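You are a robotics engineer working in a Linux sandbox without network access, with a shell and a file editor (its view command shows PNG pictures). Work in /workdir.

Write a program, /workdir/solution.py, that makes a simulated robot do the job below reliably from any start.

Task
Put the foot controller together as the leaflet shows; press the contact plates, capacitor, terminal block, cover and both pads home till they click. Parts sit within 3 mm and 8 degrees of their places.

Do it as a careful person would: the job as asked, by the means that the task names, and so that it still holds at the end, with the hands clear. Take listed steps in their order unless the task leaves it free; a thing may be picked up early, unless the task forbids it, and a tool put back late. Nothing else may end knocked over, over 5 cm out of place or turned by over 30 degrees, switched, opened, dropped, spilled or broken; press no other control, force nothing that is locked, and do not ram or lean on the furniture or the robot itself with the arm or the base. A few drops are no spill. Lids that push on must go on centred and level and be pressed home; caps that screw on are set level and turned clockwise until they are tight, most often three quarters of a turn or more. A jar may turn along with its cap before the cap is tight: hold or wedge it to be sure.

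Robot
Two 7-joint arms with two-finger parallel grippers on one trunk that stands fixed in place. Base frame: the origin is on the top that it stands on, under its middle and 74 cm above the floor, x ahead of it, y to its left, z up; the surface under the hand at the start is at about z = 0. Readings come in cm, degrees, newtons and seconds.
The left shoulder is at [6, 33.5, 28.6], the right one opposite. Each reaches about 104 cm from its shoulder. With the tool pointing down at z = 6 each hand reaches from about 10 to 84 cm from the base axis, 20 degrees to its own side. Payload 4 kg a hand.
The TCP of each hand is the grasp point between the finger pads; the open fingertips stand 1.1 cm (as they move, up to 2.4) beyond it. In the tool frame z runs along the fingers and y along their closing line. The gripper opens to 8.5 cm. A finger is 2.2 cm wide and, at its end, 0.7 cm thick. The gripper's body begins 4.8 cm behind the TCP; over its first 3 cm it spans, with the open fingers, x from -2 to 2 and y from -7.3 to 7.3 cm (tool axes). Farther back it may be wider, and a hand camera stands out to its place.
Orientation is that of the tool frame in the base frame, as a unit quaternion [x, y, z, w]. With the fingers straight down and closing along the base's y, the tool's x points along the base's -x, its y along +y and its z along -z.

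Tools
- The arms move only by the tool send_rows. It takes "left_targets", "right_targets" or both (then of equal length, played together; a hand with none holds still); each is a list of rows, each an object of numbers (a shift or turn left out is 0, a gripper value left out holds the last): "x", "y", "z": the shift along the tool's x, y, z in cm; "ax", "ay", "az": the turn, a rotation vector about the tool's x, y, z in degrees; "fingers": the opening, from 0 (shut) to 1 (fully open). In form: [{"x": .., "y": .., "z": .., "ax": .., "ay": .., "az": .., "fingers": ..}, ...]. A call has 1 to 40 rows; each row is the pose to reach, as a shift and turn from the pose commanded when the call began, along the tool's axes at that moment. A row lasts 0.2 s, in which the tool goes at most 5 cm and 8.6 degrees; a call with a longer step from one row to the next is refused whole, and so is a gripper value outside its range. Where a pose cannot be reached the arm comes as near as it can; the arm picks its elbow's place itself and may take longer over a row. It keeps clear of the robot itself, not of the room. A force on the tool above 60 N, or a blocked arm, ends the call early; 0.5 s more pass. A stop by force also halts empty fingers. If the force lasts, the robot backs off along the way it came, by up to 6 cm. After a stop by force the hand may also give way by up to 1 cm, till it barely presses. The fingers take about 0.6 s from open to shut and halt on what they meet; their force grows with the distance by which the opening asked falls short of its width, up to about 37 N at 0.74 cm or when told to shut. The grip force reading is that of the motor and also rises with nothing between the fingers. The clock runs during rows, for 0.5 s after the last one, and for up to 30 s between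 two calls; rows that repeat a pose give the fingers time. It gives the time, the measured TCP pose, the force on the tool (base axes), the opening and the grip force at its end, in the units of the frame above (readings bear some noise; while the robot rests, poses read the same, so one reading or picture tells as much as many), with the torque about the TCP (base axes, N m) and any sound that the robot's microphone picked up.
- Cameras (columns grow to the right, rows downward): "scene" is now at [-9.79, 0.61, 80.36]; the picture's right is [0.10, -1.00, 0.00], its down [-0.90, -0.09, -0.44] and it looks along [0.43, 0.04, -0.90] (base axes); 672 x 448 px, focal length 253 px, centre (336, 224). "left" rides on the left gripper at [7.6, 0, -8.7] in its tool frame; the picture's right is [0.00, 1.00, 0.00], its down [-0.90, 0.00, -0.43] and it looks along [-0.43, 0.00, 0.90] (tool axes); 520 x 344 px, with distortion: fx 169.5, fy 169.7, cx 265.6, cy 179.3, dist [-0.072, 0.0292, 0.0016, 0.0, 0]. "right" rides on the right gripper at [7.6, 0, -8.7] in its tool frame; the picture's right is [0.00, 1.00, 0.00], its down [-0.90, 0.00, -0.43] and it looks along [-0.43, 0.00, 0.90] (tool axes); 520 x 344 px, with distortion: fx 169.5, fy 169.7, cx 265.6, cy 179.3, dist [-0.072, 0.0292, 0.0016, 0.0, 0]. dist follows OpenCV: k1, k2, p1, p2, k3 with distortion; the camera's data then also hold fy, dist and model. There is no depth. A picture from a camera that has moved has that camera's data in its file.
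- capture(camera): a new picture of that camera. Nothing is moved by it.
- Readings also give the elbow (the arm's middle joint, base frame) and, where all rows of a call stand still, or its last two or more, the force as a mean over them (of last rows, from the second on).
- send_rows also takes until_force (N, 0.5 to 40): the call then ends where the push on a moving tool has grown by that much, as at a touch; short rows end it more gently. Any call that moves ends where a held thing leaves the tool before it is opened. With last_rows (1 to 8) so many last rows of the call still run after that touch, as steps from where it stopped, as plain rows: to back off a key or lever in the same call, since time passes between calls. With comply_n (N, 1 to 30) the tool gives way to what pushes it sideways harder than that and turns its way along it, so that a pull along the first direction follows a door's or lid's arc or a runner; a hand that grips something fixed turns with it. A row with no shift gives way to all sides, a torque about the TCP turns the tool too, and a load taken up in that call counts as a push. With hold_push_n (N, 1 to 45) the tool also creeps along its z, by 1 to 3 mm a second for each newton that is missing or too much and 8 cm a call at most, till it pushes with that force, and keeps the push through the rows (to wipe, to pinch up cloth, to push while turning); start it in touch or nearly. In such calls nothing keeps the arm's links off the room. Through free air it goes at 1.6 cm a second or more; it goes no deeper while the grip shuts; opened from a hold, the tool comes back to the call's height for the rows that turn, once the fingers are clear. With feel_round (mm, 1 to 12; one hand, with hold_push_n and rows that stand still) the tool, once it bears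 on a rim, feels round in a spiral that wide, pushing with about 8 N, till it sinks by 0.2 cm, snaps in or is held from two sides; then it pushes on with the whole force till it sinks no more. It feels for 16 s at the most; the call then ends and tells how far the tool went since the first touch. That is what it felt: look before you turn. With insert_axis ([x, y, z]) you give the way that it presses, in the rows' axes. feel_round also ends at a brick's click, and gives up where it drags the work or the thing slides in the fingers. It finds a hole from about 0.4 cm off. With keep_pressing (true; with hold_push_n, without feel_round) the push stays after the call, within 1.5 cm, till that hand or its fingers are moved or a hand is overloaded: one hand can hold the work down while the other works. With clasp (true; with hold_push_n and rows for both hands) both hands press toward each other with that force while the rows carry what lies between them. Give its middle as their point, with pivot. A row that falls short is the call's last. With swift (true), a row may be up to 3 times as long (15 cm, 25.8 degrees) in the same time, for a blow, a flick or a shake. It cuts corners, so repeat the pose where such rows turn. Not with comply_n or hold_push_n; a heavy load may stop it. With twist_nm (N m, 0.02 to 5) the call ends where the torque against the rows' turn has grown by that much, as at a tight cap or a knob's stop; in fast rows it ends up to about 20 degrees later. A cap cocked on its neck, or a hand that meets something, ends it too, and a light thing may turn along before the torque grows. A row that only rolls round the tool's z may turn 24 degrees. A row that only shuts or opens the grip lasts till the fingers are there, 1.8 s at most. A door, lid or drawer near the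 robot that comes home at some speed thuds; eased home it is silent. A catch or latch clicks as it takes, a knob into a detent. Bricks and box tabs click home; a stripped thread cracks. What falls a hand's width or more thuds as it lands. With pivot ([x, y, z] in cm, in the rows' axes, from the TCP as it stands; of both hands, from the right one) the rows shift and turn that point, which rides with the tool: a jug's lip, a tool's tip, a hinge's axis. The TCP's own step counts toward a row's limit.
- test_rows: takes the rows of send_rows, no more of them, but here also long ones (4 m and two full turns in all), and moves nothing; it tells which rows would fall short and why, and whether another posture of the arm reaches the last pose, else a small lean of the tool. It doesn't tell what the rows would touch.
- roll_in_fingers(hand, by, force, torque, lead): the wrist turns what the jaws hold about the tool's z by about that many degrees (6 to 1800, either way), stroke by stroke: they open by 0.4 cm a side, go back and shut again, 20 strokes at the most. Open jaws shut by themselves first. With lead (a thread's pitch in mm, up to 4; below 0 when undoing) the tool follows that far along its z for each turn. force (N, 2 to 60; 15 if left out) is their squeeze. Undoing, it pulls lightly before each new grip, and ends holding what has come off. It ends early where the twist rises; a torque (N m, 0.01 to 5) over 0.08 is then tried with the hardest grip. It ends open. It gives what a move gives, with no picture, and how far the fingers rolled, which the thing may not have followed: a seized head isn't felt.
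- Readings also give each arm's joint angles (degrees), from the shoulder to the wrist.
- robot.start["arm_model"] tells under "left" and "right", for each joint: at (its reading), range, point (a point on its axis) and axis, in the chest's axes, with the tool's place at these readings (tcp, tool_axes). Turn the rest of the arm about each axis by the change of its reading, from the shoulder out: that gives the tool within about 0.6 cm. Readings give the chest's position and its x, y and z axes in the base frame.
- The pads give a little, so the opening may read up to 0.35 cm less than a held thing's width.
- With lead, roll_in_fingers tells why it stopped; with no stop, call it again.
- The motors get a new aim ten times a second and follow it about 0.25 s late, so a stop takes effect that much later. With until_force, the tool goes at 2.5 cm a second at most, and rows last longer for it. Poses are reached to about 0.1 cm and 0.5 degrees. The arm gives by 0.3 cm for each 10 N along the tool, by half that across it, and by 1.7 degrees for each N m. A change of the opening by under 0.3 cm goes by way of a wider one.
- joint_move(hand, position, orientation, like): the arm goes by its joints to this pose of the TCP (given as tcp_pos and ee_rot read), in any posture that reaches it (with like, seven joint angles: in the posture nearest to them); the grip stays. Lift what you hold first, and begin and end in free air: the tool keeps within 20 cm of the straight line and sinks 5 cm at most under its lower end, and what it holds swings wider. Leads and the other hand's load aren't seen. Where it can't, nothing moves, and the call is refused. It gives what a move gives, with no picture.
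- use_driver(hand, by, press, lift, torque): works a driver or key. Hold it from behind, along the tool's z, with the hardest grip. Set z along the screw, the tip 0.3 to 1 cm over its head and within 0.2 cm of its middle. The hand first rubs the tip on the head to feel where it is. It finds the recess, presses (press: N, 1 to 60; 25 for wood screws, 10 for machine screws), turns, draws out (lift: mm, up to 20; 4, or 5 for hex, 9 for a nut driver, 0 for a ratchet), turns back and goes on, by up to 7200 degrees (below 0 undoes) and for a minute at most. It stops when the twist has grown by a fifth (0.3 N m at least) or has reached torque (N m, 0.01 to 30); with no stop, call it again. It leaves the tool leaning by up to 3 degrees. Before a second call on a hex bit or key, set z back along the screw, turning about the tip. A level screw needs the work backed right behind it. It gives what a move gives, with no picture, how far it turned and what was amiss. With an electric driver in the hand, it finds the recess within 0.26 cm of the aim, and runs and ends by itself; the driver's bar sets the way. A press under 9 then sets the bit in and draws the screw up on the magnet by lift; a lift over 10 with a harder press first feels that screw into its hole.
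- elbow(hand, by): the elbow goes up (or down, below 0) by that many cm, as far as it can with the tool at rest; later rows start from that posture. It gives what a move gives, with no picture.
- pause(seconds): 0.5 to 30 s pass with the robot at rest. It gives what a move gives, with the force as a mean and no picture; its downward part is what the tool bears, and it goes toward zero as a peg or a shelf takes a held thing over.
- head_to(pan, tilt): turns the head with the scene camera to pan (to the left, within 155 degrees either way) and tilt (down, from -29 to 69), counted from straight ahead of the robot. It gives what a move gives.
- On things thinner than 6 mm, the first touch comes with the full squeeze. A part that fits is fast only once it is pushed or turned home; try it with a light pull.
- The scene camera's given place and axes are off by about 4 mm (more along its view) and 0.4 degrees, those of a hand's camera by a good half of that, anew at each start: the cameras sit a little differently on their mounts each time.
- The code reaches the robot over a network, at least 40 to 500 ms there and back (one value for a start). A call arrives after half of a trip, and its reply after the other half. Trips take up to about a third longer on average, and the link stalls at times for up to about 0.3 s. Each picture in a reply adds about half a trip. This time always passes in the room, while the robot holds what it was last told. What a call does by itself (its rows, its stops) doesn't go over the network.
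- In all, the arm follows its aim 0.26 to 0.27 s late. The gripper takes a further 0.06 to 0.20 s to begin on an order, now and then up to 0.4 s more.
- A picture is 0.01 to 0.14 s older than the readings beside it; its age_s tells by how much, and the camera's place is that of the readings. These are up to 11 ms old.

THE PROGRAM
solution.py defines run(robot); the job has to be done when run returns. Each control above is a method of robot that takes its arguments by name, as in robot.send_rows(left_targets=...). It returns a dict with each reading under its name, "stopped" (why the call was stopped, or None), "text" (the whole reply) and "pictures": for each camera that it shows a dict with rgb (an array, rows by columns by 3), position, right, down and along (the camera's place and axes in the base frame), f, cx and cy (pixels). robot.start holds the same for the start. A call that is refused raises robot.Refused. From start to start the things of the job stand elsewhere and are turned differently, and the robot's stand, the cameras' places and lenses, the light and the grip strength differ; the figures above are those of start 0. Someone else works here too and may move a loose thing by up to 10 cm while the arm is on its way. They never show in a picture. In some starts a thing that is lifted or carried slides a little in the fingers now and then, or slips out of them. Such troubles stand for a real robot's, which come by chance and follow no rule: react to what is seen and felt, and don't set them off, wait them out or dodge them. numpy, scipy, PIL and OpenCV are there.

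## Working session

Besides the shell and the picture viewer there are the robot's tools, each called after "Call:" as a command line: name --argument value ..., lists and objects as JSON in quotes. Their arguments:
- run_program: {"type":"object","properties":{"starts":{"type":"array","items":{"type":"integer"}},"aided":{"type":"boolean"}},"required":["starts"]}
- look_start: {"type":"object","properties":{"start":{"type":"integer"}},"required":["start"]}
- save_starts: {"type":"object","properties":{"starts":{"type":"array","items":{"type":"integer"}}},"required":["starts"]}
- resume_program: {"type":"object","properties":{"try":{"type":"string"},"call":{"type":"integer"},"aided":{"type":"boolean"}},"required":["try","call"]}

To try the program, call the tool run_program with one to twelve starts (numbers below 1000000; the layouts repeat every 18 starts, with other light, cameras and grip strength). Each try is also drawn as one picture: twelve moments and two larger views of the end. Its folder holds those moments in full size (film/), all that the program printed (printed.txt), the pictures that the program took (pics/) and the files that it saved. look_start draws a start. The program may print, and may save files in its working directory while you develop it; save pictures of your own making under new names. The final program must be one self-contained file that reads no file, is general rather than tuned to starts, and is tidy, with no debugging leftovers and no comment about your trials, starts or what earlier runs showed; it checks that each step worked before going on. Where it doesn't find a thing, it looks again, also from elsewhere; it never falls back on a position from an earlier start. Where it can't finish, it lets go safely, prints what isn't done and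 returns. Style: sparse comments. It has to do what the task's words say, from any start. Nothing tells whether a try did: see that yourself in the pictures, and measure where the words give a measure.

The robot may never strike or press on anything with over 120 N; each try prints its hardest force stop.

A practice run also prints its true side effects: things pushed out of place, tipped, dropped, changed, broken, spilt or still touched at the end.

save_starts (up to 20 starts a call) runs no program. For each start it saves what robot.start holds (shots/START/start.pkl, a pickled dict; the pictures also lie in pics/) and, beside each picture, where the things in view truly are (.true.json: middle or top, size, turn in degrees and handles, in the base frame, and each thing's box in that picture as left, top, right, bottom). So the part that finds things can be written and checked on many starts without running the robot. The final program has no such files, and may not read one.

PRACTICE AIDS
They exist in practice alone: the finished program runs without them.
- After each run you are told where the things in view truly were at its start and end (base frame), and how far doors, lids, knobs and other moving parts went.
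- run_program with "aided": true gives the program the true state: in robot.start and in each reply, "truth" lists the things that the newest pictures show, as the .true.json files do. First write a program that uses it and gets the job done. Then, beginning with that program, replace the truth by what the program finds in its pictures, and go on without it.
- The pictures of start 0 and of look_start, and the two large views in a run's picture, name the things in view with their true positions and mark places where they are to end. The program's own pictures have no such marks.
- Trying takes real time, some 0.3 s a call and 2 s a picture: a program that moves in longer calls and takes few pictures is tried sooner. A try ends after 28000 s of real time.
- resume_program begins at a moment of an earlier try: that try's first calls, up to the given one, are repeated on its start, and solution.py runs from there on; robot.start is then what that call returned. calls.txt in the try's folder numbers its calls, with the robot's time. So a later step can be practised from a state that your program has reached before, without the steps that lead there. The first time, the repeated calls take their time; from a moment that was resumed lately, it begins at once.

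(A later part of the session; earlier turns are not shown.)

```bash
cd /workdir && cat dev/d_vision.py
```

```text
# ---------------------------------------------------------------- pictures

MAT_TINT = np.array([-0.145, -0.115], np.float32)
# Ranges of hue, chroma and lightness, after each picture is balanced on the bench mat.
COLOURS = {
    'mat': ((-162, -120), (0.125, 0.26), (-1.0, 0.7)),
    'black': ((-180, 180), (0, 0.16), (-9, -0.45)),
    'white': ((-180, 180), (0, 0.075), (-0.6, 9)),
    'paper': ((-180, 180), (0, 0.115), (-0.4, 9)),
    'steel': ((-180, 180), (0, 0.115), (-1.2, 9)),
    'cream': ((-105, -35), (0.045, 0.26), (-0.9, 9)),
    'wood': ((-66, -30), (0.17, 0.8), (-1.2, 9)),
    'yellow': ((-100, -66), (0.3, 9), (-9, 9)),
    'brass': ((-112, -66), (0.14, 9), (-9, 9)),
    'red': ((-30, 30), (0.35, 9), (-9, 9)),
    'green': ((-175, -135), (0.26, 9), (-9, 9)),
    'blue': ((105, 165), (0.17, 9), (-9, 9)),
}


def sample(image, pixels, method=cv2.INTER_LINEAR):
    grid = pixels.astype(np.float32).reshape(len(pixels), -1, 2)
    return cv2.remap(image, grid, None, method).reshape(pixels.shape[:-1] + image.shape[2:])


def grown(mask, pixels):
    return cv2.dilate(mask.astype(np.uint8), cv2.getStructuringElement(cv2.MORPH_ELLIPSE, (2 * pixels + 1,) * 2)) > 0


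class View:
    """A picture with its camera. A hand camera's pose follows its arm's calibrated mount."""

    def __init__(self, picture, arm=None):
        self.arm, self.rgb = arm, np.asarray(picture['rgb'], np.float32)
        self.size = self.rgb.shape[:2]
        self.focal = np.array([picture['f'], picture.get('fy', picture['f'])])
        self.centre = np.array([picture['cx'], picture['cy']]) - 0.5
        self.distortion = np.array(picture.get('dist', np.zeros(5)), float)
        self.blind = np.ones(self.size, bool)
        self.blind[3:-3, 3:-3] = False
        if arm:
            self.holder = arm.pose
            self.blind[int(self.centre[1] + 0.34 * self.focal[1]):] = True
            self.blind |= grown(self.silhouette(finger_solids(arm.opening), self.holder), 2)
        else:
            self.holder = shift(*picture['position'])
            self.holder[:3, :3] = np.transpose([picture[axis] for axis in ('right', 'down', 'along')])
        self.read_colours()

    @property
    def pose(self):
        return self.holder @ self.arm.mount if self.arm else self.holder

    def read_colours(self):
        level = np.log(cv2.GaussianBlur(self.rgb, (0, 0), 0.8) + 8)
        tint, light = level[..., ::2] - level[..., 1:2], level[..., 1]
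        mat = (np.abs(tint.mean(2) + 0.21) < 0.12) & (tint.max(2) < -0.04) & ~self.blind
        mat = mat if mat.sum() > 500 else ~self.blind
        tint = tint - np.median(tint[mat], 0) + MAT_TINT
        self.tone = np.degrees(np.arctan2(tint[..., 1], tint[..., 0])), norm(tint), light - np.median(light[mat])
        self.glare = (self.rgb.max(2) > 245) & (self.rgb.min(2) > 170)
        self.rgb *= 140 / np.median(self.rgb[mat][:, 1] + 1)
        self.mat = self.coloured('mat') & ~self.glare
        soft = np.log(cv2.GaussianBlur(self.rgb, (0, 0), 0.7) + 40)
        dx, dy = (cv2.Sobel(soft, cv2.CV_32F, *order, scale=1 / 8) for order in ((1, 0), (0, 1)))
        xx, yy, xy = (dx * dx).sum(2), (dy * dy).sum(2), (dx * dy).sum(2)
        self.grain = np.dstack([xx - yy, 2 * xy]) / (xx + yy + 0.04 ** 2)[..., None]

    def coloured(self, *names):
        masks = [self.glare if name == 'glare' else
                 np.all([(low <= value) & (value <= high) for value, (low, high) in zip(self.tone, COLOURS[name])], 0)
                 for name in names]
        return np.any(masks, 0) & ~self.blind

    def lens(self, points):
        """Pixels of points given in the camera's frame."""
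        x, y = np.moveaxis(points[..., :2] / np.maximum(points[..., 2:], 0.1), -1, 0).clip(-4, 4)
        k1, k2, p1, p2, k3 = self.distortion
        r = np.minimum(x * x + y * y, 4)
        radial = 1 + r * (k1 + r * (k2 + r * k3))
        return np.stack([x * radial + 2 * p1 * x * y + p2 * (r + 2 * x * x),
                         y * radial + 2 * p2 * x * y + p1 * (r + 2 * y * y)], -1) * self.focal + self.centre

    def project(self, points):
        return self.lens(apply(inv(self.pose), points))

    def point_at(self, pixel, height):
        ideal = cv2.undistortPoints(((pixel - self.centre) / self.focal).reshape(1, 1, 2), np.eye(3), self.distortion)
        eye, ray = self.pose[:3, 3], self.pose[:3, :3] @ np.r_[ideal.ravel(), 1]
        return eye + ray * (height - eye[2]) / min(ray[2], -0.05)

    def sees(self, pixels):
        return sample((~self.blind).astype(np.uint8), pixels, cv2.INTER_NEAREST) > 0

    def silhouette(self, solids, pose, origin=(0, 0), size=None):
        mask, relative = np.zeros(size or self.size, np.uint8), inv(self.pose) @ pose
        for solid in solids:
            pixels = (self.lens(apply(relative, solid.corners)) - origin) * 8
            cv2.fillConvexPoly(mask, cv2.convexHull(pixels.round().astype(np.int32)), 1, cv2.LINE_8, 3)
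        return mask > 0

    def edges(self, shape, pose, others=()):
        """The shape's visible edge points, with their pixels and their normals in the picture."""
        eye = self.pose[:3, 3]
        points, tangents, outline = shape.edges_from(apply(inv(pose), eye))
        seen = np.ones(len(points), bool)
        for other, place in others:
            seen &= ~other.hides(apply(inv(place), eye), apply(inv(place) @ pose, points))
        pixels, ahead = self.project(apply(pose, [points[seen], (points + 0.05 * tangents)[seen]]))
        along = (ahead - pixels) / (norm(ahead - pixels)[:, None] + 1e-9)
        return points[seen], pixels, along[:, ::-1] * [-1, 1], outline[seen]

    def edge_offsets(self, pixels, normals, reach):
        """How far along each normal the picture has its edge, and whether it has one."""
        steps = np.arange(-reach - 1, reach + 1.01, 0.5)
        lines = pixels[:, None] + normals[:, None] * steps[:, None]
        profile = sum(sample(self.rgb, lines + normals[:, None, ::-1] * [k, -k], cv2.INTER_CUBIC) for k in (-1, 0, 1)) / 3
        slope = norm(profile[:, 2:] - profile[:, :-2])
        before, here, after = slope[:, :-2], slope[:, 1:-1], slope[:, 2:]
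        merit = here * (here >= before) * (here > after) * np.exp(-0.5 * (steps[2:-2] / (0.6 * reach)) ** 2)
        best = np.arange(len(pixels)), merit.argmax(1)
        between = 0.25 * (before - after)[best] / np.minimum((before - 2 * here + after)[best], -1e-6)
        offsets = steps[2:-2][best[1]] + between.clip(-0.5, 0.5)
        return offsets, (merit[best] > 6) & self.sees(pixels) & self.sees(pixels + normals * offsets[:, None])

    def evidence(self, kind, others=()):
        """Per pixel: what speaks for the thing being there, for it ending there, and the direction of edges."""
        own = self.coloured(*kind.colours).astype(np.float32)
        layers = np.dstack([own - self.mat, self.mat * np.float32(0.5) - own, self.grain])
        layers[self.blind] = 0
        for shape, pose in others:
            layers[self.silhouette(shape.solids, pose), :2] = 0
        return layers

    def match(self, kind, pose, evidence, reach=0):
        """Slides the thing's image over the picture by up to reach pixels; gives the best score and its pose."""
        _, pixels, normals, outline = self.edges(kind.shape, pose)
        origin = np.floor(pixels.min(0)).astype(int) - 7
        width, height = np.ceil(pixels.max(0)).astype(int) + 8 - origin
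        inside = self.silhouette(kind.shape.solids, pose, origin, (height, width))
        ring = grown(inside, 6) & ~grown(inside, 2)
        stencil = np.zeros((height, width, 4), np.float32)
        stencil[..., 0], stencil[..., 1] = 0.5 * inside / inside.sum(), 0.25 * ring / ring.sum()
        (nx, ny), weights = normals.T, np.where(outline, 1, 0.5)
        columns, rows = (pixels - origin).round().astype(int).T
        for layer, direction in ((2, nx * nx - ny * ny), (3, 2 * nx * ny)):
            np.add.at(stencil[..., layer], (rows, columns), 0.5 * direction * weights / weights.sum())
        window = cv2.warpAffine(evidence, np.c_[np.eye(2), reach - origin], (width + 2 * reach, height + 2 * reach),
                                flags=cv2.INTER_NEAREST)
        _, score, _, spot = cv2.minMaxLoc(cv2.matchTemplate(window, stencil, cv2.TM_CCORR))
        if reach:
            middle = kind.middle(pose)
            pose = shift(*self.point_at(self.project(middle) + spot - reach, middle[2]) - middle) @ pose
        return score, pose

    def blobs(self, kind, evidence, centre, radius, count):
        """Places within radius of centre where a patch has about the thing's colour and size."""
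        shape = kind.shape
        cell = max(0.25, shape.radius / 12)
        ticks = np.arange(-radius - 2 * shape.radius, radius + 2 * shape.radius, cell)
        grid = np.dstack(np.meshgrid(ticks + centre[0], ticks + centre[1], min(shape.middle[2], 8)))
        plan = sample(evidence[..., 0].clip(0), self.project(grid))
        span = int(1.3 * shape.radius / cell) + 4
        distance = norm(np.dstack(np.mgrid[-span:span + 1, -span:span + 1])) * cell
        core = distance < np.sqrt(np.prod(np.ptp(shape.corners[:, :2], axis=0)) / np.pi)
        ring = (distance > 1.3 * shape.radius) & (distance <= span * cell)
        response = cv2.filter2D(plan, -1, core / core.sum() - ring / ring.sum())
        response[norm(grid[..., :2] - centre[:2]) > radius] = 0
        places = []
        while len(places) < count and response.max() > 0.15:
            places.append(grid[np.unravel_index(response.argmax(), response.shape)])
            response[norm(grid - places[-1]) < 1.2 * shape.radius] = 0
        return places


def align(shape, views, placed, spread, reaches, others=()):
    """Fits the parameters of placed(parameters, view), a pose, so that the shape's edges meet the pictures'."""
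    spread = np.array(spread, float)
    values, probes = np.zeros(len(spread)), np.diag(spread * 0.01)
    for reach in reaches:
        slopes, errors = [np.zeros((0, len(spread)))], [np.zeros(0)]
        for view in views:
            points, pixels, normals, _ = view.edges(shape, placed(values, view), others)
            if len(points):
                offsets, found = view.edge_offsets(pixels, normals, reach)
                moved = view.project(np.array([apply(placed(values + probe, view), points) for probe in probes]))
                slopes.append(100 * np.sum((moved - pixels) * normals, 2).T[found])
                errors.append(offsets[found])
        slopes, errors, step = np.vstack(slopes), np.concatenate(errors), np.zeros(len(spread))
        for scale in np.geomspace(reach / 2, 0.4, 6):
            weighted = slopes.T / (1 + ((errors - slopes @ step) / scale) ** 2)
            step = np.linalg.solve(weighted @ slopes + np.eye(len(spread)), weighted @ errors - values / spread)
        values = values + step * spread
    return values


ON_BENCH = (0.5, 0.5, 1e-6, 1e-6, 1e-6, 10)
ANYHOW = (0.5, 0.5, 0.5, 8, 8, 8)
IN_FINGERS = (0.4, 0.03, 0.4, 1e-6, 8, 1e-6)


def refine(kind, pose, views, spread=ON_BENCH, axes=np.eye(4), reaches=(4, 3, 2, 1.5, 1.5), others=()):
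    """The pose fitted to the pictures; spread tells how freely it shifts along and turns about the axes."""
    pivot = axes.copy()
    pivot[:3, 3] = kind.middle(pose)
    local = inv(pivot) @ pose

    def placed(values, _=None):
        return pivot @ shift(*values[:3]) @ turn(*values[3:]) @ local

    return placed(align(kind.shape, views, placed, spread, reaches, others))


def support(kind, pose, view, others=()):
    """How well the picture's edges and colours bear out as much of the thing as is in sight, up to 1."""
    _, pixels, normals, outline = view.edges(kind.shape, pose, others)
    inside = view.silhouette(kind.shape.solids, pose) & ~view.blind
    if len(pixels) < 8 or not inside.any():
        return 0.0
    (nx, ny), weights = normals.T, np.where(outline, 1, 0.5) * view.sees(pixels)
    agreement = np.sum(sample(view.grain, pixels) * np.c_[nx * nx - ny * ny, 2 * nx * ny], 1)
    return float(agreement @ weights / max(weights.sum(), 8) + view.coloured(*kind.colours)[inside].mean()) / 2


def seek(view, kind, centre, radius, rests=None, others=(), count=4):
    """Scores and poses of what looks like the thing within radius of centre, the best first."""
    evidence, found = view.evidence(kind, others), []

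    def best_turn(pose, angles, reach):
        pivot = shift(*kind.middle(pose))
        return max((view.match(kind, pivot @ turn(z=angle) @ inv(pivot) @ pose, evidence, reach) for angle in angles),
                   key=first)[1]

    for place in view.blobs(kind, evidence, centre, radius, count):
        reach = int(0.6 * kind.shape.radius * view.focal[0] / norm(place - view.pose[:3, 3])) + 4
        for rest in rests or kind.stands:
            middle = kind.middle(rest)
            sweep = (kind.period or 1) if rest[2, 2] > 0.9 else 360
            pose = shift(*view.point_at(view.project(place), middle[2]) - middle) @ rest
            pose = best_turn(pose, range(0, sweep, 10), reach)
            pose = best_turn(pose, [end + fine for end in range(0, sweep, 180) for fine in range(-6, 7, 2)], reach)
            found.append(view.match(kind, refine(kind, pose, [view]), evidence))
    return sorted(found, key=first, reverse=True)


def find_leaflet(views, base):
    """The leaflet's pose, from the long straight edge beside the base where the mat gives way to paper."""
    x, y = np.meshgrid(np.arange(-25, 25.1, 0.25), np.arange(-2, 2.1, 0.25))
    stencil = np.where((np.abs(x) < 21) & (y > 0), 1.0, -1.0) * (y != 0) / x.size
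    grid = np.dstack(np.meshgrid(np.arange(-45, 45, 0.25), np.arange(8, 45, 0.25), 0))
    found = []
    for side, skew in itertools.product((0, 180), range(-15, 16)):
        frame = base @ turn(z=side + skew)
        seen = sum(sample(np.dstack([view.coloured(*LEAFLET.colours), view.mat, ~view.blind]).astype(np.float32),
                          view.project(apply(frame, grid))) for view in views)
        plan = (seen[..., 0] - seen[..., 1]) / np.maximum(seen[..., 2], 1)
        _, score, _, (column, row) = cv2.minMaxLoc(cv2.matchTemplate(plan, stencil.astype(np.float32), cv2.TM_CCORR))
        found.append((score, frame @ shift(*grid[row, column] + [25, 2 + 9.7, 0])))
    score, pose = max(found, key=first)
    return pose if score > 0.35 else None


def orient_base(view, rough):
    """The base's pose in a hand camera's picture, its ends told apart by the yellow and blue sockets."""
    for score, pose in seek(view, BASE, rough[:3, 3], 6, count=1):
        for end in BASE.twins(pose):
            marks = [sample(grown(view.coloured(colour), 3).astype(np.uint8), view.project(apply(end, [[POST, y, 0.7]])))
                     for colour, y in (('yellow', SOCKET), ('blue', -SOCKET))]
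            if score > 0.5 and np.any(marks):
                return refine(BASE, end, [view])
    raise Trouble('the base is not where it seemed to be')
```

```bash
cd /workdir && cat dev/e_arm.py dev/f_plan.py
```

```text
# ---------------------------------------------------------------- the robot

WIDE = 8.5
TRAVEL_HEIGHT = 7.0


class Link:
    """Calls the robot and keeps its latest readings and the sounds not yet attended to."""

    def __init__(self, robot):
        self.robot, self.readings, self.sounds = robot, dict(robot.start), []

    def call(self, control, **arguments):
        try:
            reply = getattr(self.robot, control)(**arguments)
        except self.robot.Refused as refusal:
            raise Trouble(f'{control} was refused: {refusal}') from None
        self.readings.update(reply)
        self.sounds += str(reply.get('heard', '')).replace(',', ' ').split()
        return reply


class Arm:
    def __init__(self, link, hand):
        self.link, self.hand = link, hand
        joints = link.readings['arm_model'][hand]['point']
        self.shoulder = np.add(link.readings['chest position'], [*joints[0][:2], joints[1][2]])
        self.mount, self.calibrated = MOUNT, False
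        self.aim = self.pose

    def reading(self, name):
        return self.link.readings[f'{self.hand}_{name}']

    @property
    def pose(self):
        pose = shift(*self.reading('tcp_pos'))
        pose[:3, :3] = Rotation.from_quat(self.reading('ee_rot')).as_matrix()
        return pose

    @property
    def opening(self):
        return self.reading('opening')

    def view(self):
        self.link.call('pause', seconds=0.5)
        return View(self.link.call('capture', camera=self.hand)['pictures'][self.hand], self)

    def wrist(self, pose):
        return pose[:3, 3] - 31 * pose[:3, 2] - self.shoulder

    def coordinates(self, pose):
        """Position, lean and heading; the heading is unwrapped so that the wrist can roll between any two."""
        lean = swing([0, 0, -1], pose[:3, 2])
        outward = bearing(self.wrist(pose))
        return np.r_[pose[:3, 3], lean[:2], outward + (bearing(-(turn(*-lean) @ pose)[:3, 0]) - outward) % 360]

    def strain(self, pose):
        """0 for the easiest pose, 1 at the limit of the reach or of the wrist's roll."""
        wrist = self.wrist(pose)
        return max(abs(norm(wrist) - 49) / 23.4, abs(self.coordinates(pose)[5] - bearing(wrist) - 180) / 165)

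    def path(self, keys):
        """Poses a row apart through the given coordinates, each drawn within reach."""
        poses = []
        for a, b in zip(keys, keys[1:]):
            count = int(np.ceil(max(norm((b - a)[:3]) / 3, (norm((b - a)[3:5]) + abs(b - a)[5]) / 8)))
            for key in np.linspace(a, b, count + 1)[1:]:
                pose = shift(*key[:3]) @ turn(*key[3:5]) @ turn(z=key[5]) @ DOWN
                x, y, z = wrist = self.wrist(pose)
                scale = np.sqrt(max(np.clip(norm(wrist), 25.5, 72.5) ** 2 - z * z, 0)) / np.hypot(x, y) - 1
                poses.append(shift(x * scale, y * scale) @ pose)
        return poses

    def rows(self, poses):
        rows, turned = [], np.zeros(3)
        for pose in poses:
            step = inv(self.aim) @ pose
            short = rotvec(step)
            ways = short * (1 + np.array([[0], [-360], [360]]) / max(norm(short), 1e-6))
            turned = ways[norm(ways - turned).argmin()]
            rows.append(dict(zip(('x', 'y', 'z', 'ax', 'ay', 'az'), map(float, np.r_[step[:3, 3], turned]))))
        return rows

    def can_follow(self, poses):
        poses = poses[::-1][::int(np.ceil(len(poses) / 40))][::-1]
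        try:
            return 'short' not in self.link.call('test_rows', **{f'{self.hand}_targets': self.rows(poses)})['text']
        except Trouble:
            return False

    def send(self, poses, opening=None, **options):
        """Plays the poses; tells whether that went without a stop."""
        rows = self.rows(poses)
        if opening is not None:
            rows = [dict(row, fingers=min(opening / WIDE, 1.0)) for row in rows]
        stopped = self.link.call('send_rows', **{f'{self.hand}_targets': rows}, **options)['stopped']
        self.aim = self.pose if stopped else poses[-1]
        return not stopped

    def follow(self, poses, opening=None):
        """Moves through free air and makes sure that the tool got there."""
        for start in range(0, len(poses), 16):
            free = self.send(poses[start:start + 16], opening)
            if gap(self.aim, self.pose)[0] > 0.25:
                self.link.call('pause', seconds=0.5)
            distance, angle = gap(self.aim, self.pose)
            self.aim = blend(self.aim, self.pose, 1 if distance > 0.25 or angle > 0.7 else 0.5)
            if not free or distance > 1.2 or angle > 3:
                raise Trouble(f'the {self.hand} arm was held up')

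    def line(self, goal, stride):
        distance, angle = gap(self.aim, goal)
        count = int(max(distance / stride, angle / 6)) + 1
        return [blend(self.aim, goal, (k + 1) / count) for k in range(count)]

    def settle(self, goal):
        for _ in range(3):
            if gap(self.pose, goal)[0] > 0.07:
                self.follow(self.line(goal, 1))

    def probe(self, goal, force, stride=0.25):
        """Moves toward the goal till the push has grown by force; tells whether it met something."""
        return not self.send(self.line(goal, max(stride, gap(self.aim, goal)[0] / 36)), until_force=force)

    def rise(self, height):
        start = self.coordinates(self.aim)
        self.follow(self.path([start + [0, 0, z, 0, 0, 0] for z in (0, 0.1 * height, 0.4 * height, height)]))

    def fingers(self, opening):
        self.send([self.aim], opening)


# ---------------------------------------------------------------- the room

def lowest(pose, spheres):
    return (apply(pose, spheres[:, :3])[:, 2] - spheres[:, 3]).min()


class Room:
    """What the hands have to keep clear of: the robot itself, the known things, and whatever else hides the mat."""

    def __init__(self, arms, parts):
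        self.parts, self.base, self.leaflet = parts, None, None
        posts = [disc(11, 0, 14), disc(7, 0, 80, -5), *[disc(12, 0, 70, *arm.shoulder[:2]) for arm in arms]]
        self.robot = [(Shape([post], spacing=5), np.eye(4)) for post in posts]
        self.cells = self.bare = self.clutter = None

    def things(self, without=None):
        fixed = [(kind.shape, pose) for kind, pose in ((BASE, self.base), (LEAFLET, self.leaflet)) if pose is not None]
        return fixed + [(part.kind.shape, part.pose) for part in self.parts if part.pose is not None and part is not without]

    def carve(self, views):
        """Maps the unknown things: space is empty wherever the mat is seen through it."""
        cells = np.moveaxis(np.mgrid[-60:61, -60:61, 0:15], 0, -1) + self.base[:3, 3]
        solid = np.ones(cells.shape[:3], bool)
        for view in views:
            margin = cv2.distanceTransform(cv2.medianBlur(view.mat.astype(np.uint8), 3), cv2.DIST_L2, 3)
            solid &= sample(margin, view.project(cells)) * norm(cells - view.pose[:3, 3]) < 0.65 * view.focal[0]
        known = np.any([shape.distance(apply(inv(pose), cells[:, :, 0] + [0, 0, 0.3])) < 1.5
                        for shape, pose in self.things() + self.robot], 0)
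        solid[known] = False
        self.cells, self.bare = cells[:, :, 0], ndimage.distance_transform_edt(~solid[..., 0])
        for level in range(1, solid.shape[2]):
            solid[..., level] &= grown(solid[..., level - 1], 1)
        self.clutter = ndimage.distance_transform_edt(~np.pad(solid, ((0, 0), (0, 0), (0, 8))))

    def clearance(self, poses, spheres, things):
        """The least gap between the spheres, carried through the poses, and the things; 3 at most."""
        centres = np.vstack([apply(pose, spheres[:, :3]) for pose in poses])
        radii, least = np.tile(spheres[:, 3], len(poses)), 3.0
        for shape, pose in things:
            near = norm(centres - apply(pose, shape.middle)) < shape.radius + radii + least
            if near.any():
                least = min(least, (shape.distance(apply(inv(pose), centres[near])) - radii[near]).min())
        return least

    def crowding(self, poses, spheres):
        """How far the spheres reach into a margin around unknown things."""
        if self.clutter is None:
            return 0.0
        centres = np.vstack([apply(pose, spheres[:, :3]) for pose in poses]) - self.cells[0, 0]
        gaps = ndimage.map_coordinates(self.clutter, centres.T, order=1, cval=9) - np.tile(spheres[:, 3], len(poses))
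        return max(1.5 - gaps.min(), 0.0)

    def route(self, arm, start, goal, spheres, without=None):
        """Poses that lead up from start, across, and down to goal, turning where there is room."""
        ends = [arm.coordinates(pose) for pose in (start, goal)]
        level = max(pose[2, 3] + max(TRAVEL_HEIGHT - lowest(pose, spheres), 0) for pose in (start, goal))
        things, options = self.things(without) + self.robot, []
        wanted = min(self.clearance([start, goal], spheres, things), 2.0) - 0.1
        if gap(start, goal)[0] < 8 and abs(ends[0][5] - ends[1][5]) < 30:
            poses = arm.path(ends) or [goal]
            if self.clearance(poses, spheres, things) > wanted:
                return poses
        crowding = self.crowding([start, goal], spheres)
        for extra, pull, (early, late) in itertools.product((0, 9), (0, 0.5, 1), ((0.5, 0.5), (0, 1), (0, 0), (1, 1))):
            a, b = (np.r_[end[:2], level + extra, end[3:]] for end in ends)
            via = (a + b)[:3] / 2
            via[:2] += pull * (self.base[:2, 3] - via[:2])
            turning = [np.r_[via, a[3:] + share * (b - a)[3:]] for share in (early, late)]
            poses = arm.path([ends[0], a, *turning, b, ends[1]])
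            fault = (3 * max(wanted - self.clearance(poses, spheres, things), 0)
                     + max(self.crowding(poses, spheres) - crowding, 0)
                     + 5 * (max(map(arm.strain, poses)) > max(1.02, arm.strain(start))))
            if fault == 0:
                return poses
            options.append((fault + 0.01 * len(options), poses))
        return min(options, key=first)[1]

    def free_spots(self, part, count=4):
        """Bare places on the mat, near the base, with room around them for the part and the fingers."""
        space = self.bare.copy()
        for shape, pose in self.things(part) + self.robot:
            space = np.minimum(space, shape.distance(apply(inv(pose), self.cells + [0, 0, 0.3])))
        merit = 5 * np.minimum(space - part.kind.shape.radius, 3.5) - norm(self.cells - self.base[:3, 3])
        merit[space < 0.6 * part.kind.shape.radius + 1] = -np.inf
        for _ in range(count):
            if np.isfinite(merit.max()):
                spot = self.cells[np.unravel_index(merit.argmax(), merit.shape)]
                merit[norm(self.cells - spot) < 8] = -np.inf
                yield spot


# ---------------------------------------------------------------- planning

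Grip = namedtuple('Grip', 'cost arm tool width fitting')
Plan = namedtuple('Plan', 'cost grip goal')
FINGER_ROOM = 1.2
HOVER = 3.5


def tool_on(kind, pose, axis, tilt, tip):
    """The tool's pose for a grip along the part's axis, with the fingertips' lower corner at height tip on it."""
    closing = (pose @ turn(z=axis))[:3, 0]
    tool = tool_at(0, 0, 0, bearing(closing) - 90, tilt)
    tool = turn(*swing(tool[:3, 1], closing)) @ tool
    corners = np.outer([-1.1, 1.1], tool[:3, 0])
    point = apply(pose, kind.shape.middle + [BOSS * (kind is COVER), 0, 0])
    if pose[2, 2] > 0.7:
        point[:2] += 0.8 * tool[:2, 2]
        point += pose[:3, 2] * (tip - apply(inv(pose), point + corners)[:, 2].min())
    else:
        point[2] = apply(pose, kind.shape.corners)[:, 2].min() + tip - corners[:, 2].min()
        point += pose[:3, 2] * max(tip - apply(inv(pose), point + corners)[:, 2].min(), 0)
    tool[:3, 3] = point
    return tool


def loaded(kind, held, width):
    points = apply(held, kind.shape.points[::4])
    return np.vstack([hand_spheres(width), np.c_[points, np.zeros(len(points))]])


def pose_cost(room, arm, tool, spheres, part=None, least=0.1):
    """How awkward it is to come down to a pose; infinite if that can't be done."""
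    poses = [shift(z=z) @ tool for z in (0, 1.5, HOVER)]
    strain = max(arm.strain(poses[0]), arm.strain(poses[-1]))
    if strain > 1:
        return np.inf
    clearance = min(room.clearance(poses, spheres, room.things(part)), room.clearance(poses, spheres, room.robot) / 3)
    if clearance < least:
        return np.inf
    lean = norm(swing([0, 0, -1], tool[:3, 2]))
    return 2 * strain ** 4 + 0.5 * (lean / 10) ** 1.5 + 3 * max(0.8 - clearance, 0) + room.crowding(poses, spheres)


def grips(room, arms, part):
    kind, pose = part.kind, part.pose
    axes = [(axis + flip, axis) for axis in kind.grips for flip in range(0, 360, 180 if kind.period else 15)]
    for (direction, axis), tilt, fitting in itertools.product(axes, range(-56, 57, 8), (True, False)):
        width = kind.grips[axis]
        tip = kind.tip if fitting or kind in (COVER, PLUNGER, ROD) and pose[2, 2] > 0.7 else 0.15
        tool = tool_on(kind, pose, direction, tilt, tip) @ shift(z=-tip_reach(width))
        slant = norm(swing(-pose[:3, 2], tool[:3, 2]))
        if abs(tool[2, 1]) < 0.45 and slant < (25 if fitting else 60) and (axis in kind.fits or not fitting):
            spheres = hand_spheres(width + FINGER_ROOM)
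            for arm, bias in arms:
                cost = pose_cost(room, arm, tool, spheres, part) + bias + 0.3 * list(kind.grips).index(axis)
                if np.isfinite(cost) and lowest(tool, spheres) > 0.05:
                    yield Grip(cost + 5 * (not fitting), arm, tool, width, fitting)


def goals(room, arm, part, held, width, fitting):
    """Costs and poses at which the held part can be set down: on its seat or else on the mat."""
    if fitting:
        poses = part.kind.twins(room.base @ part.place)
    else:
        poses = [flat(*spot[:2], yaw) for spot in room.free_spots(part) for yaw in range(0, 360, 30)]
    spheres = hand_spheres(width + 0.8) if fitting else loaded(part.kind, held, width + FINGER_ROOM)
    rated = [(pose_cost(room, arm, shift(z=0.7) @ pose @ inv(held), spheres, part), pose) for pose in poses]
    return sorted((pair for pair in rated if np.isfinite(pair[0])), key=first)


def plans(room, arms, part):
    """Ways to take the part and set it down, the easiest first. Each arm comes with a cost for using it."""
    found = []
    for grip in sorted(grips(room, arms, part), key=first):
        if len(found) >= 16 and grip.cost > min(found, key=first).cost - 1:
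            break
        found += [Plan(grip.cost + cost, grip, goal) for cost, goal in
                  goals(room, grip.arm, part, inv(grip.tool) @ part.pose, grip.width, grip.fitting)[:1]]
    return sorted(found, key=first)


def lookouts(room, arms, point, aim, heading):
    """Arms and poses from which the point is seen at aim in the tool's frame, the easiest first."""
    found, spheres = [], hand_spheres(WIDE)
    for (arm, bias), yaw, tilt in itertools.product(arms, range(0, 360, 15), range(-45, 46, 15)):
        pose = tool_at(*point, yaw, tilt) @ shift(*np.negative(aim))
        if lowest(pose, spheres) > 3:
            wanted = arm.coordinates(arm.aim)[5] if heading is None else heading
            cost = pose_cost(room, arm, pose, spheres, least=0.6) + bias + abs(arm.coordinates(pose)[5] - wanted) / 40
            if np.isfinite(cost):
                found.append((cost, arm, pose))
    return sorted(found, key=first)


def squared(kind, held):
    """The part's pose in the tool's frame once the fingers have centred it and turned its faces to theirs."""
    closing = held[1, :3] * [1, 1, 0]
    if kind.period:
        closing = closing * (np.abs(closing) == np.abs(closing).max())
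    pinch = apply(held, kind.shape.middle + [BOSS * (kind is COVER), 0, 0])
    squaring = turn(*swing(held[:3, :3] @ closing / norm(closing), [0, 1, 0]))
    return shift(pinch[0], 0, pinch[2]) @ squaring @ shift(*-pinch) @ held
```

```bash
cd /workdir && cat dev/g_job.py dev/hooks.py dev/z_debug.py dev/off.py
```

```text
# ---------------------------------------------------------------- the job

CLOSE_AIM, SURVEY_AIM = (6.5, 0, 6.0), (4.0, 0, 17.0)
KIT_EXTENT = (36, 26)
NUDGES = [(0, 0), (0, 0), (0.13, 0), (-0.13, 0), (0, 0.13), (0, -0.13), (0.26, 0), (-0.26, 0),
          *[(0.13 * a, 0.13 * b) for a, b in SIGNS]]


class Job:
    def __init__(self, robot):
        self.link = Link(robot)
        self.arms = [Arm(self.link, hand) for hand in HANDS]
        self.parts = [Part(*step) for step in STEPS]
        self.room = Room(self.arms, self.parts)
        self.arm = None
        self.base_views = []

    # Moving and looking

    def choices(self):
        """The arms, each with the cost of changing over to it."""
        return [(arm, 0.5 * (arm is not self.arm) + 1.0 * (not arm.calibrated)) for arm in self.arms]

    def use(self, arm):
        if arm is not self.arm:
            self.park(self.arms[1 - self.arms.index(arm)])
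            self.arm = arm
        if not arm.calibrated:
            self.calibrate()

    def park(self, arm):
        """Lifts the arm away from the work, but no farther back than the leaflets' ridge."""
        room, spheres = self.room, hand_spheres(arm.opening)
        poses = [flat(*arm.shoulder[:2], angle) @ tool_at(30, 0, 33, 180) for angle in range(-60, 61, 10)]
        ridge = room.base if room.leaflet is None else room.leaflet
        side = np.sign(apply(inv(ridge), [0, 0, 0])[1])
        pose = max(poses, key=lambda p: gap(p, room.base)[0] + 10 * min(side * (inv(ridge) @ p)[1, 3] - 3, 0))
        arm.follow(room.route(arm, arm.aim, pose, spheres))

    def look(self, point, aim=CLOSE_AIM, heading=None, arms=None):
        for _, arm, pose in lookouts(self.room, arms or self.choices(), point, aim, heading)[:12]:
            self.use(arm)
            poses = self.room.route(arm, arm.aim, pose, hand_spheres(WIDE))
            if arm.can_follow(poses):
                arm.follow(poses, WIDE)
                return arm.view()
        raise Trouble('no hand can look there')

    def head_view(self):
        return View(self.link.call('capture', camera='scene')['pictures']['scene'])

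    def head_views(self):
        yield View(self.link.readings['pictures']['scene'])
        for arm in self.arms:
            start = arm.coordinates(arm.aim)
            drawn_in = flat(*arm.shoulder[:2], bearing(arm.wrist(arm.aim))) @ shift(30, 0, 33)
            arm.follow(arm.path([start, np.r_[start[:2], 33, start[3:]], np.r_[drawn_in[:3, 3], start[3:]]]))
        for pan in (0, 45, -45):
            self.link.call('head_to', pan=pan, tilt=55)
            yield self.head_view()

    def find_base(self):
        for view in self.head_views():
            for score, pose in seek(view, BASE, np.array([35, 0]), 75, count=6)[:1]:
                if score > 0.55:
                    self.room.base, self.room.leaflet = pose, find_leaflet([view], pose)
                    return self.use(min(self.arms, key=lambda arm: abs(norm(pose[:2, 3] - arm.shoulder[:2]) - 48)))
        raise Trouble('the base is nowhere to be seen')

    def calibrate(self):
        """Looks at the base from four sides to tell its pose and how the hand's camera sits on its mount."""
        arm, room = self.arm, self.room
        arm.calibrated = True
        outward, only = bearing(room.base[:3, 3] - arm.shoulder), [(arm, 0)]
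        views = [self.look(room.base[:3, 3], SURVEY_AIM, outward + 45, only)]
        if not self.base_views:
            room.base = orient_base(views[0], room.base)
        for roll, x in ((45, -3), (135, 3), (225, -3), (315, 3)):
            views.append(self.look(apply(room.base, [x, 0, 1]), (4, 0, 7), outward + roll, only))
        self.fit_mounts(views)

    def fit_mounts(self, views):
        self.base_views += views
        base, arms = self.room.base, self.arms
        seated = [(part.kind.shape, part.pose) for part in self.parts if part.seated]

        def mount(values, arm):
            own = values[3 + 6 * arms.index(arm):]
            return arm.mount @ shift(*own[:3]) @ turn(*own[3:6])

        def placed(values, view):
            return view.pose @ inv(view.holder @ mount(values, view.arm)) @ base @ flat(*values[:3])

        for shape, reaches in ((JIG, (9, 6, 4, 3)), (BASE.shape, (2.5, 2, 1.5, 1.5))):
            fitted = align(shape, self.base_views, placed, [0.5, 0.5, 2] + [0.2, 0.2, 0.2, 0.3, 0.3, 0.3] * 2, reaches, seated)
            base = self.room.base = base @ flat(*fitted[:3])
            for arm in arms:
                arm.mount = mount(fitted, arm)

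    def survey(self, columns=(-22, 0, 22), rows=(-11, 11)):
        """Pictures of the bench around the base."""
        views = []
        for i, x in enumerate(columns):
            for y in rows[::(-1) ** i]:
                try:
                    views.append(self.look(apply(self.room.base, [x, y, 0]), SURVEY_AIM,
                                           arms=[(arm, 5 * bias) for arm, bias in self.choices()]))
                except Trouble as trouble:
                    print(f'Survey: {trouble}.')
        return views

    def sightings(self, part, views, tumbled):
        """Scores and poses of what may be the part, judged by every picture that should show it, the best first."""
        kind, others, found = part.kind, self.room.things(part), []
        evidence = [view.evidence(kind, others) for view in views]
        for view in views:
            for _, pose in seek(view, kind, apply(view.holder, SURVEY_AIM), 21, kind.stands + kind.tumbles * tumbled, others):
                middle = kind.middle(pose)
                beyond = (np.abs(apply(inv(self.room.base), middle)[:2]) - KIT_EXTENT).max()
                scores = [other.match(kind, pose, layers, 1)[0] for other, layers in zip(views, evidence)
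                          if other is view or norm(middle - other.pose[:3, 3]) < 36
                          and other.sees(other.project(apply(pose, kind.shape.corners))).all()]
                if beyond < 8:
                    found.append(((max(scores) + np.mean(scores)) / 2 - 0.02 * max(beyond, 0), pose))
        return sorted((pair for pair in found if pair[0] > 0.5), key=first, reverse=True)

    def take_stock(self, views):
        """Gives each loose part the best place that the pictures offer, the large parts first."""
        loose = sorted((part for part in self.parts if not part.seated), key=lambda part: -part.kind.shape.radius)
        for part in loose:
            part.pose = None
        for part in loose:
            for _, part.pose in self.sightings(part, views, False)[:1]:
                pass

    def prepare(self):
        self.find_base()
        views = self.survey()
        self.fit_mounts(views)
        leaflet = find_leaflet(views, self.room.base)
        self.room.leaflet = self.room.leaflet if leaflet is None else leaflet
        self.take_stock(views)
        self.room.carve(self.base_views + [self.head_view()])

    # Finding a part

    def close_look(self, part):
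        """Looks for the part where it was last seen, and follows it if it has been moved."""
        kind = part.kind
        for _ in range(3):
            point, arms, heading = kind.middle(part.pose), self.choices(), None
            for plan in plans(self.room, arms, part)[:1]:
                arms = [(arm, 10 * (arm is not plan.grip.arm)) for arm in self.arms]
                heading = plan.grip.arm.coordinates(plan.grip.tool)[5]
            view = self.look(point, heading=heading, arms=arms)
            found = seek(view, kind, point, 13, kind.stands + kind.tumbles, self.room.things(part))
            if not found or found[0][0] < 0.5:
                return None
            score, part.pose = found[0]
            if norm(kind.middle(part.pose) - point) < 2:
                return view if score > 0.62 else None
        return None

    def locate(self, part):
        view = None if part.pose is None else self.close_look(part)
        for sweep in ((), ((-33, -11, 11, 33), (-16, 0, 16))):
            if view is None:
                self.take_stock(self.survey(*sweep), tumbled=True)
                view = None if part.pose is None else self.close_look(part)
        if view is None:
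            raise Trouble('it is nowhere to be seen')
        return view

    # Handling a part

    def choose(self, part):
        """The easiest plan that the arm can follow from end to end."""
        room = self.room
        for plan in plans(room, self.choices(), part):
            arm, tool, width = plan.grip.arm, plan.grip.tool, plan.grip.width
            self.use(arm)
            held, above = inv(tool) @ part.pose, shift(z=HOVER)
            final = plan.goal @ inv(held)
            if arm.can_follow(room.route(arm, arm.aim, above @ tool, hand_spheres(WIDE)) + [tool] * 3
                              + room.route(arm, above @ tool, above @ final, loaded(part.kind, held, width), part)
                              + [final]):
                return plan
        raise Trouble('no hand can take it')

    def pick(self, part, grip, view):
        arm, kind, hover = grip.arm, part.kind, shift(z=HOVER) @ grip.tool
        arm.follow(self.room.route(arm, arm.aim, hover, hand_spheres(WIDE)), grip.width + FINGER_ROOM)
        latest, others = arm.view(), self.room.things(part)
        pose = refine(kind, part.pose, [view, latest], others=others)
        if min(support(kind, pose, each, others) for each in (view, latest)) < 0.25:
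            raise Trouble('it is not where it was')
        tool, part.pose = pose @ inv(part.pose) @ grip.tool if kind.period else grip.tool, pose
        if arm.probe(tool, 6, 0.5) and gap(arm.pose, tool)[0] > 0.35:
            raise Trouble('the fingers met something')
        arm.fingers(0)
        if abs(arm.opening - grip.width) > 0.35:
            raise Trouble('the fingers missed it')
        part.held, part.width = squared(kind, inv(arm.pose) @ pose), grip.width
        arm.rise(HOVER)
        self.check_hold(part)

    def check_hold(self, part):
        """Where the part now is in the fingers."""
        arm = self.arm
        view = arm.view()
        part.pose = arm.pose @ part.held
        if arm.opening < part.width - 0.5:
            part.held, part.pose = None, flat(*part.pose[:2, 3])
            raise Trouble('it slipped out')

    def carry(self, part, goal, height):
        arm, hover = self.arm, shift(z=height) @ goal @ inv(part.held)
        arm.follow(self.room.route(arm, arm.aim, hover, loaded(part.kind, part.held, part.width), part))
        self.check_hold(part)

    def insert(self, part, seat):
        """Lowers the part onto its seat, trying a little to each side where it catches."""
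        arm, kind = self.arm, part.kind
        tool = seat @ inv(part.held)
        sideways = turn(z=arm.coordinates(tool)[5])
        self.link.sounds.clear()
        for nudge in NUDGES:
            target = shift(*apply(sideways, [*nudge, 0])) @ tool
            arm.settle(shift(z=part.entry + 0.4) @ target)
            arm.probe(shift(z=-1.0) @ target, 10 if kind.clicks else 3)
            part.pose = arm.pose @ part.held
            part.clicked = 'snap' in self.link.sounds
            if part.clicked or part.pose[2, 3] - seat[2, 3] < part.entry / 2 and not kind.clicks:
                return
        raise Trouble('it does not go in')

    def set_down(self, part, goal):
        self.carry(part, goal, 2)
        self.arm.probe(shift(z=-1) @ goal @ inv(part.held), 3)
        part.pose = goal
        self.release(part)

    def release(self, part):
        part.held = None
        self.arm.fingers(self.arm.opening + 0.8)
        self.arm.rise(HOVER + 1)

    def inspect(self, part, seat):
        """Tells from two sides whether the part sits in its place."""
        kind, others = part.kind, self.room.things(part)
        part.pose = seat
        views = [self.look(kind.middle(seat), aim, arms=[(self.arm, 0)]) for aim in ((1, 0, 6), (10, 0, 6))]
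        pose = refine(kind, seat, views, ANYHOW, others=others)
        return pose, views

    def fit(self, part):
        view = self.locate(part)
        _, grip, goal = self.choose(part)
        self.pick(part, grip, view)
        if grip.fitting:
            self.carry(part, goal, part.entry + 1.5)
            self.insert(part, goal)
            self.release(part)
            self.inspect(part, goal)
            part.seated = True
        else:
            self.set_down(part, goal)

    def let_go(self, part):
        """Frees the hand: what it holds is set down on the mat."""
        if part.held is not None:
            self.arm.rise(HOVER)
            for _, goal in goals(self.room, self.arm, part, part.held, part.width, False)[:1]:
                return self.set_down(part, goal)
        self.release(part)

    def assemble(self):
        self.prepare()
        for part in self.parts:
            for _ in range(3):
                if not part.done:
                    try:
                        self.fit(part)
                    except Trouble as trouble:
                        print(f'The {part.kind.name}: {trouble}.')
                        try:
                            self.let_go(part)
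                        except Trouble as trouble:
                            print(f'The {part.kind.name}: {trouble}.')
        self.park(self.arm)


def run(robot):
    Job(robot).assemble()
trace(Job,'calibrate'); trace(Job,'survey')
trace(Job,'fit_mounts',lambda s,r,*a:f'{s.room.base[:3,3]} {bearing(s.room.base[:3,0]):.2f} '+' '.join(f'{x.mount[:3,3]} {rotvec(inv(MOUNT)@x.mount)}' for x in s.arms))
trace(Job,'take_stock',lambda s,r,*a:[p.kind.name for p in s.parts if p.pose is None])
trace(Job,'close_look',lambda s,r,p:f'{p.kind.name} {r is not None} v{G.n} '+vs(p,p.pose))
trace(Job,'choose',lambda s,r,p:f'{r.grip.arm.hand} cost {r.cost:.1f} w {r.grip.width} fit {r.grip.fitting} lean {norm(swing([0,0,-1],r.grip.tool[:3,2])):.0f}')
trace(Job,'pick'); trace(Job,'carry'); trace(Job,'insert'); trace(Job,'release')
trace(Job,'check_hold',lambda s,r,p:f'v{G.n} '+vs(p,p.pose)+f' open {s.arm.opening} F {s.arm.reading("grip_force")}')
trace(Arm,'probe',lambda s,r,goal,*a:f'{r} {G.job.room.base[:3,:3].T@(s.pose-goal)[:3,3]}')
trace(Job,'inspect',lambda s,r,p,seat:f'v{G.n} off {(inv(seat)@r[0])[:3,3]} {rotvec(inv(seat)@r[0])} sup {[round(support(p.kind,r[0],v,s.room.things(p)),2) for v in r[1]]} '+vs(p,r[0]))


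# ================= dev only
import pickle, time, traceback, functools, sys
np.set_printoptions(precision=2, suppress=True, linewidth=200)
TRUE={'porcelain block':'porcelain block','carbon rod':'carbon rod','contact plate':'contact plate','porcelain plate':'porcelain plate','terminal block':'terminal block','capacitor':'capacitor','spring':'return spring','plunger':'plunger','cover':'controller cover','heel pad':'heel pad','toe pad':'toe pad'}
class G: n=0; job=None; truth=None; part=None; calls=0; stack=[]; log=None; notes=[]
_print=print
def log(*a):
    _print(f'[{G.calls} {G.job.link.readings["clock"] if G.job else 0:.0f}s]',*a,file=G.log); G.log.flush()
def print(*a): log('PRINT',*a); G.notes.append(' '.join(map(str,a)))
def inb(p): return apply(inv(G.job.room.base),p)
def vs(part,pose):
    if pose is None: return 'none'
    m=part.kind.middle(pose); s=f'b{inb(m)} lean {norm(swing([0,0,1],pose[:3,2])):.0f}'
    ts=[t for t in G.truth or [] if t['name']==TRUE[part.kind.name]]
    if ts:
        t=min(ts,key=lambda t:norm(m-t['centre']))
        s+=f' ERR {m-t["centre"]} yaw {wrap(bearing(pose[:3,0])-t["yaw"],part.kind.period) if part.kind.period else 0:.1f} ttilt {t["tilt"]}'
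    return s
_call=Link.call
def call(self,control,**a):
    r=_call(self,control,**a); G.calls+=1
    if r.get('heard'): log('  HEARD',r['heard'],G.stack[-1:])
    if control=='send_rows':
        ex=[k for k in r if k not in self.robot.start and not any(w in k for w in('mean force','joints allow','heard','stopped in row'))]
        if ex: log('  EXTRA',{k:r[k] for k in ex})
        if r['stopped'] and 'as much as was asked' not in r['stopped']: log('  STOP',r['stopped'],G.stack[-1:])
    if control=='test_rows' and 'short' in r['text']: log('  TEST',r['text'][:300].replace('\n',' '))
    if control=='capture':
        G.n+=1; G.truth=r.get('truth'); h=a['camera']; arm=[x for x in G.job.arms if x.hand==h]
        name=f'v{G.n:03d}_{G.part.kind.name.replace(" ","-") if G.part else "x"}_{"-".join(G.stack[-2:])}'
        pickle.dump(dict(hand=h,pic=r['pictures'][h],truth=G.truth,last={k:v for k,v in self.readings.items() if k not in('pictures','truth','text','arm_model')},mount=arm[0].mount if arm else None,
            base=G.job.room.base,leaflet=G.job.room.leaflet,poses=[p.pose for p in G.job.parts],index=G.job.parts.index(G.part) if G.part else None,held=getattr(G.part,'held',None)),open(name+'.pkl','wb'))
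    return r
Link.call=call
def trace(cls,name,after=None):
    if not hasattr(cls,name): return
    f=getattr(cls,name)
    def g(self,*a,**k):
        if a and isinstance(a[0],Part): G.part=a[0]
        G.stack.append(name)
        try: r=f(self,*a,**k)
        finally: G.stack.pop()
        if after: log(name,after(self,r,*a))
        return r
    setattr(cls,name,g)
exec(HOOKS)
_init=Job.__init__
def init(self,robot): _init(self,robot); G.job=self
Job.__init__=init
_run=run
def run(robot):
    G.log=open('log.txt','w'); t=time.process_time()
    try: _run(robot)
    except Exception: log(traceback.format_exc()); G.notes.append('CRASH '+traceback.format_exc()[-300:])
    _print('done',sum(p.done for p in G.job.parts),'cpu',round(time.process_time()-t),'|',' | '.join(G.notes)[-700:])
# offline helpers: exec(open('dev/off.py').read())
for f in ['a_geo','b_shape','c_parts','d_vision','e_arm','f_plan','g_job','tools']: exec(open(f'/workdir/dev/{f}.py').read())
import types,time,json
KINDS={'porcelain block':BLOCK,'carbon rod':ROD,'contact plate':CONTACT,'porcelain plate':PLATE,'terminal block':TERMINAL,'capacitor':CAPACITOR,'return spring':SPRING,'plunger':PLUNGER,'controller cover':COVER,'heel pad':HEEL,'toe pad':TOE}
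def load(f,mount=None):
    D=pickle.load(open(f,'rb')); h=D.get('hand','right'); arm=None
    if h!='scene':
        L=D['last']; T=shift(*L[h+'_tcp_pos']); T[:3,:3]=Rotation.from_quat(L[h+'_ee_rot']).as_matrix()
        arm=types.SimpleNamespace(pose=T,opening=L[h+'_opening'],mount=D.get('mount',MOUNT) if mount is None else mount,hand=h)
    v=View(D['pic'],arm); v.D=D; v.name='/'.join(f.split('/')[-2:])[4:-4]; v.hand=h
    return v
def ov(v,items,size=300,pad=10):
    return overlay(v,[(k.shape,T) for k,T in items],size,pad)
TN={k.name:n for n,k in KINDS.items()}
def fakejob(n):
    S=pickle.load(open(f'/workdir/shots/{n%18}/start.pkl','rb'))
    return Job(types.SimpleNamespace(start=S))
def survey_job(d):
    n=int(d.split('start')[1]); job=fakejob(n); fs=sorted(glob.glob(d+'/v0*_x_*.pkl')); D=pickle.load(open(fs[-1],'rb'))
    job.room.base,job.room.leaflet=D['base'],D['leaflet']
    mounts={}
    for f in sorted(glob.glob(d+'/v0[0-3]*.pkl')):
        E=pickle.load(open(f,'rb')); mounts[E['hand']]=E['mount']
    vs=[load(f,mounts[pickle.load(open(f,'rb'))['hand']]) for f in fs]
    return job,vs,[v for v in vs if v.name.endswith('x_survey')]
```

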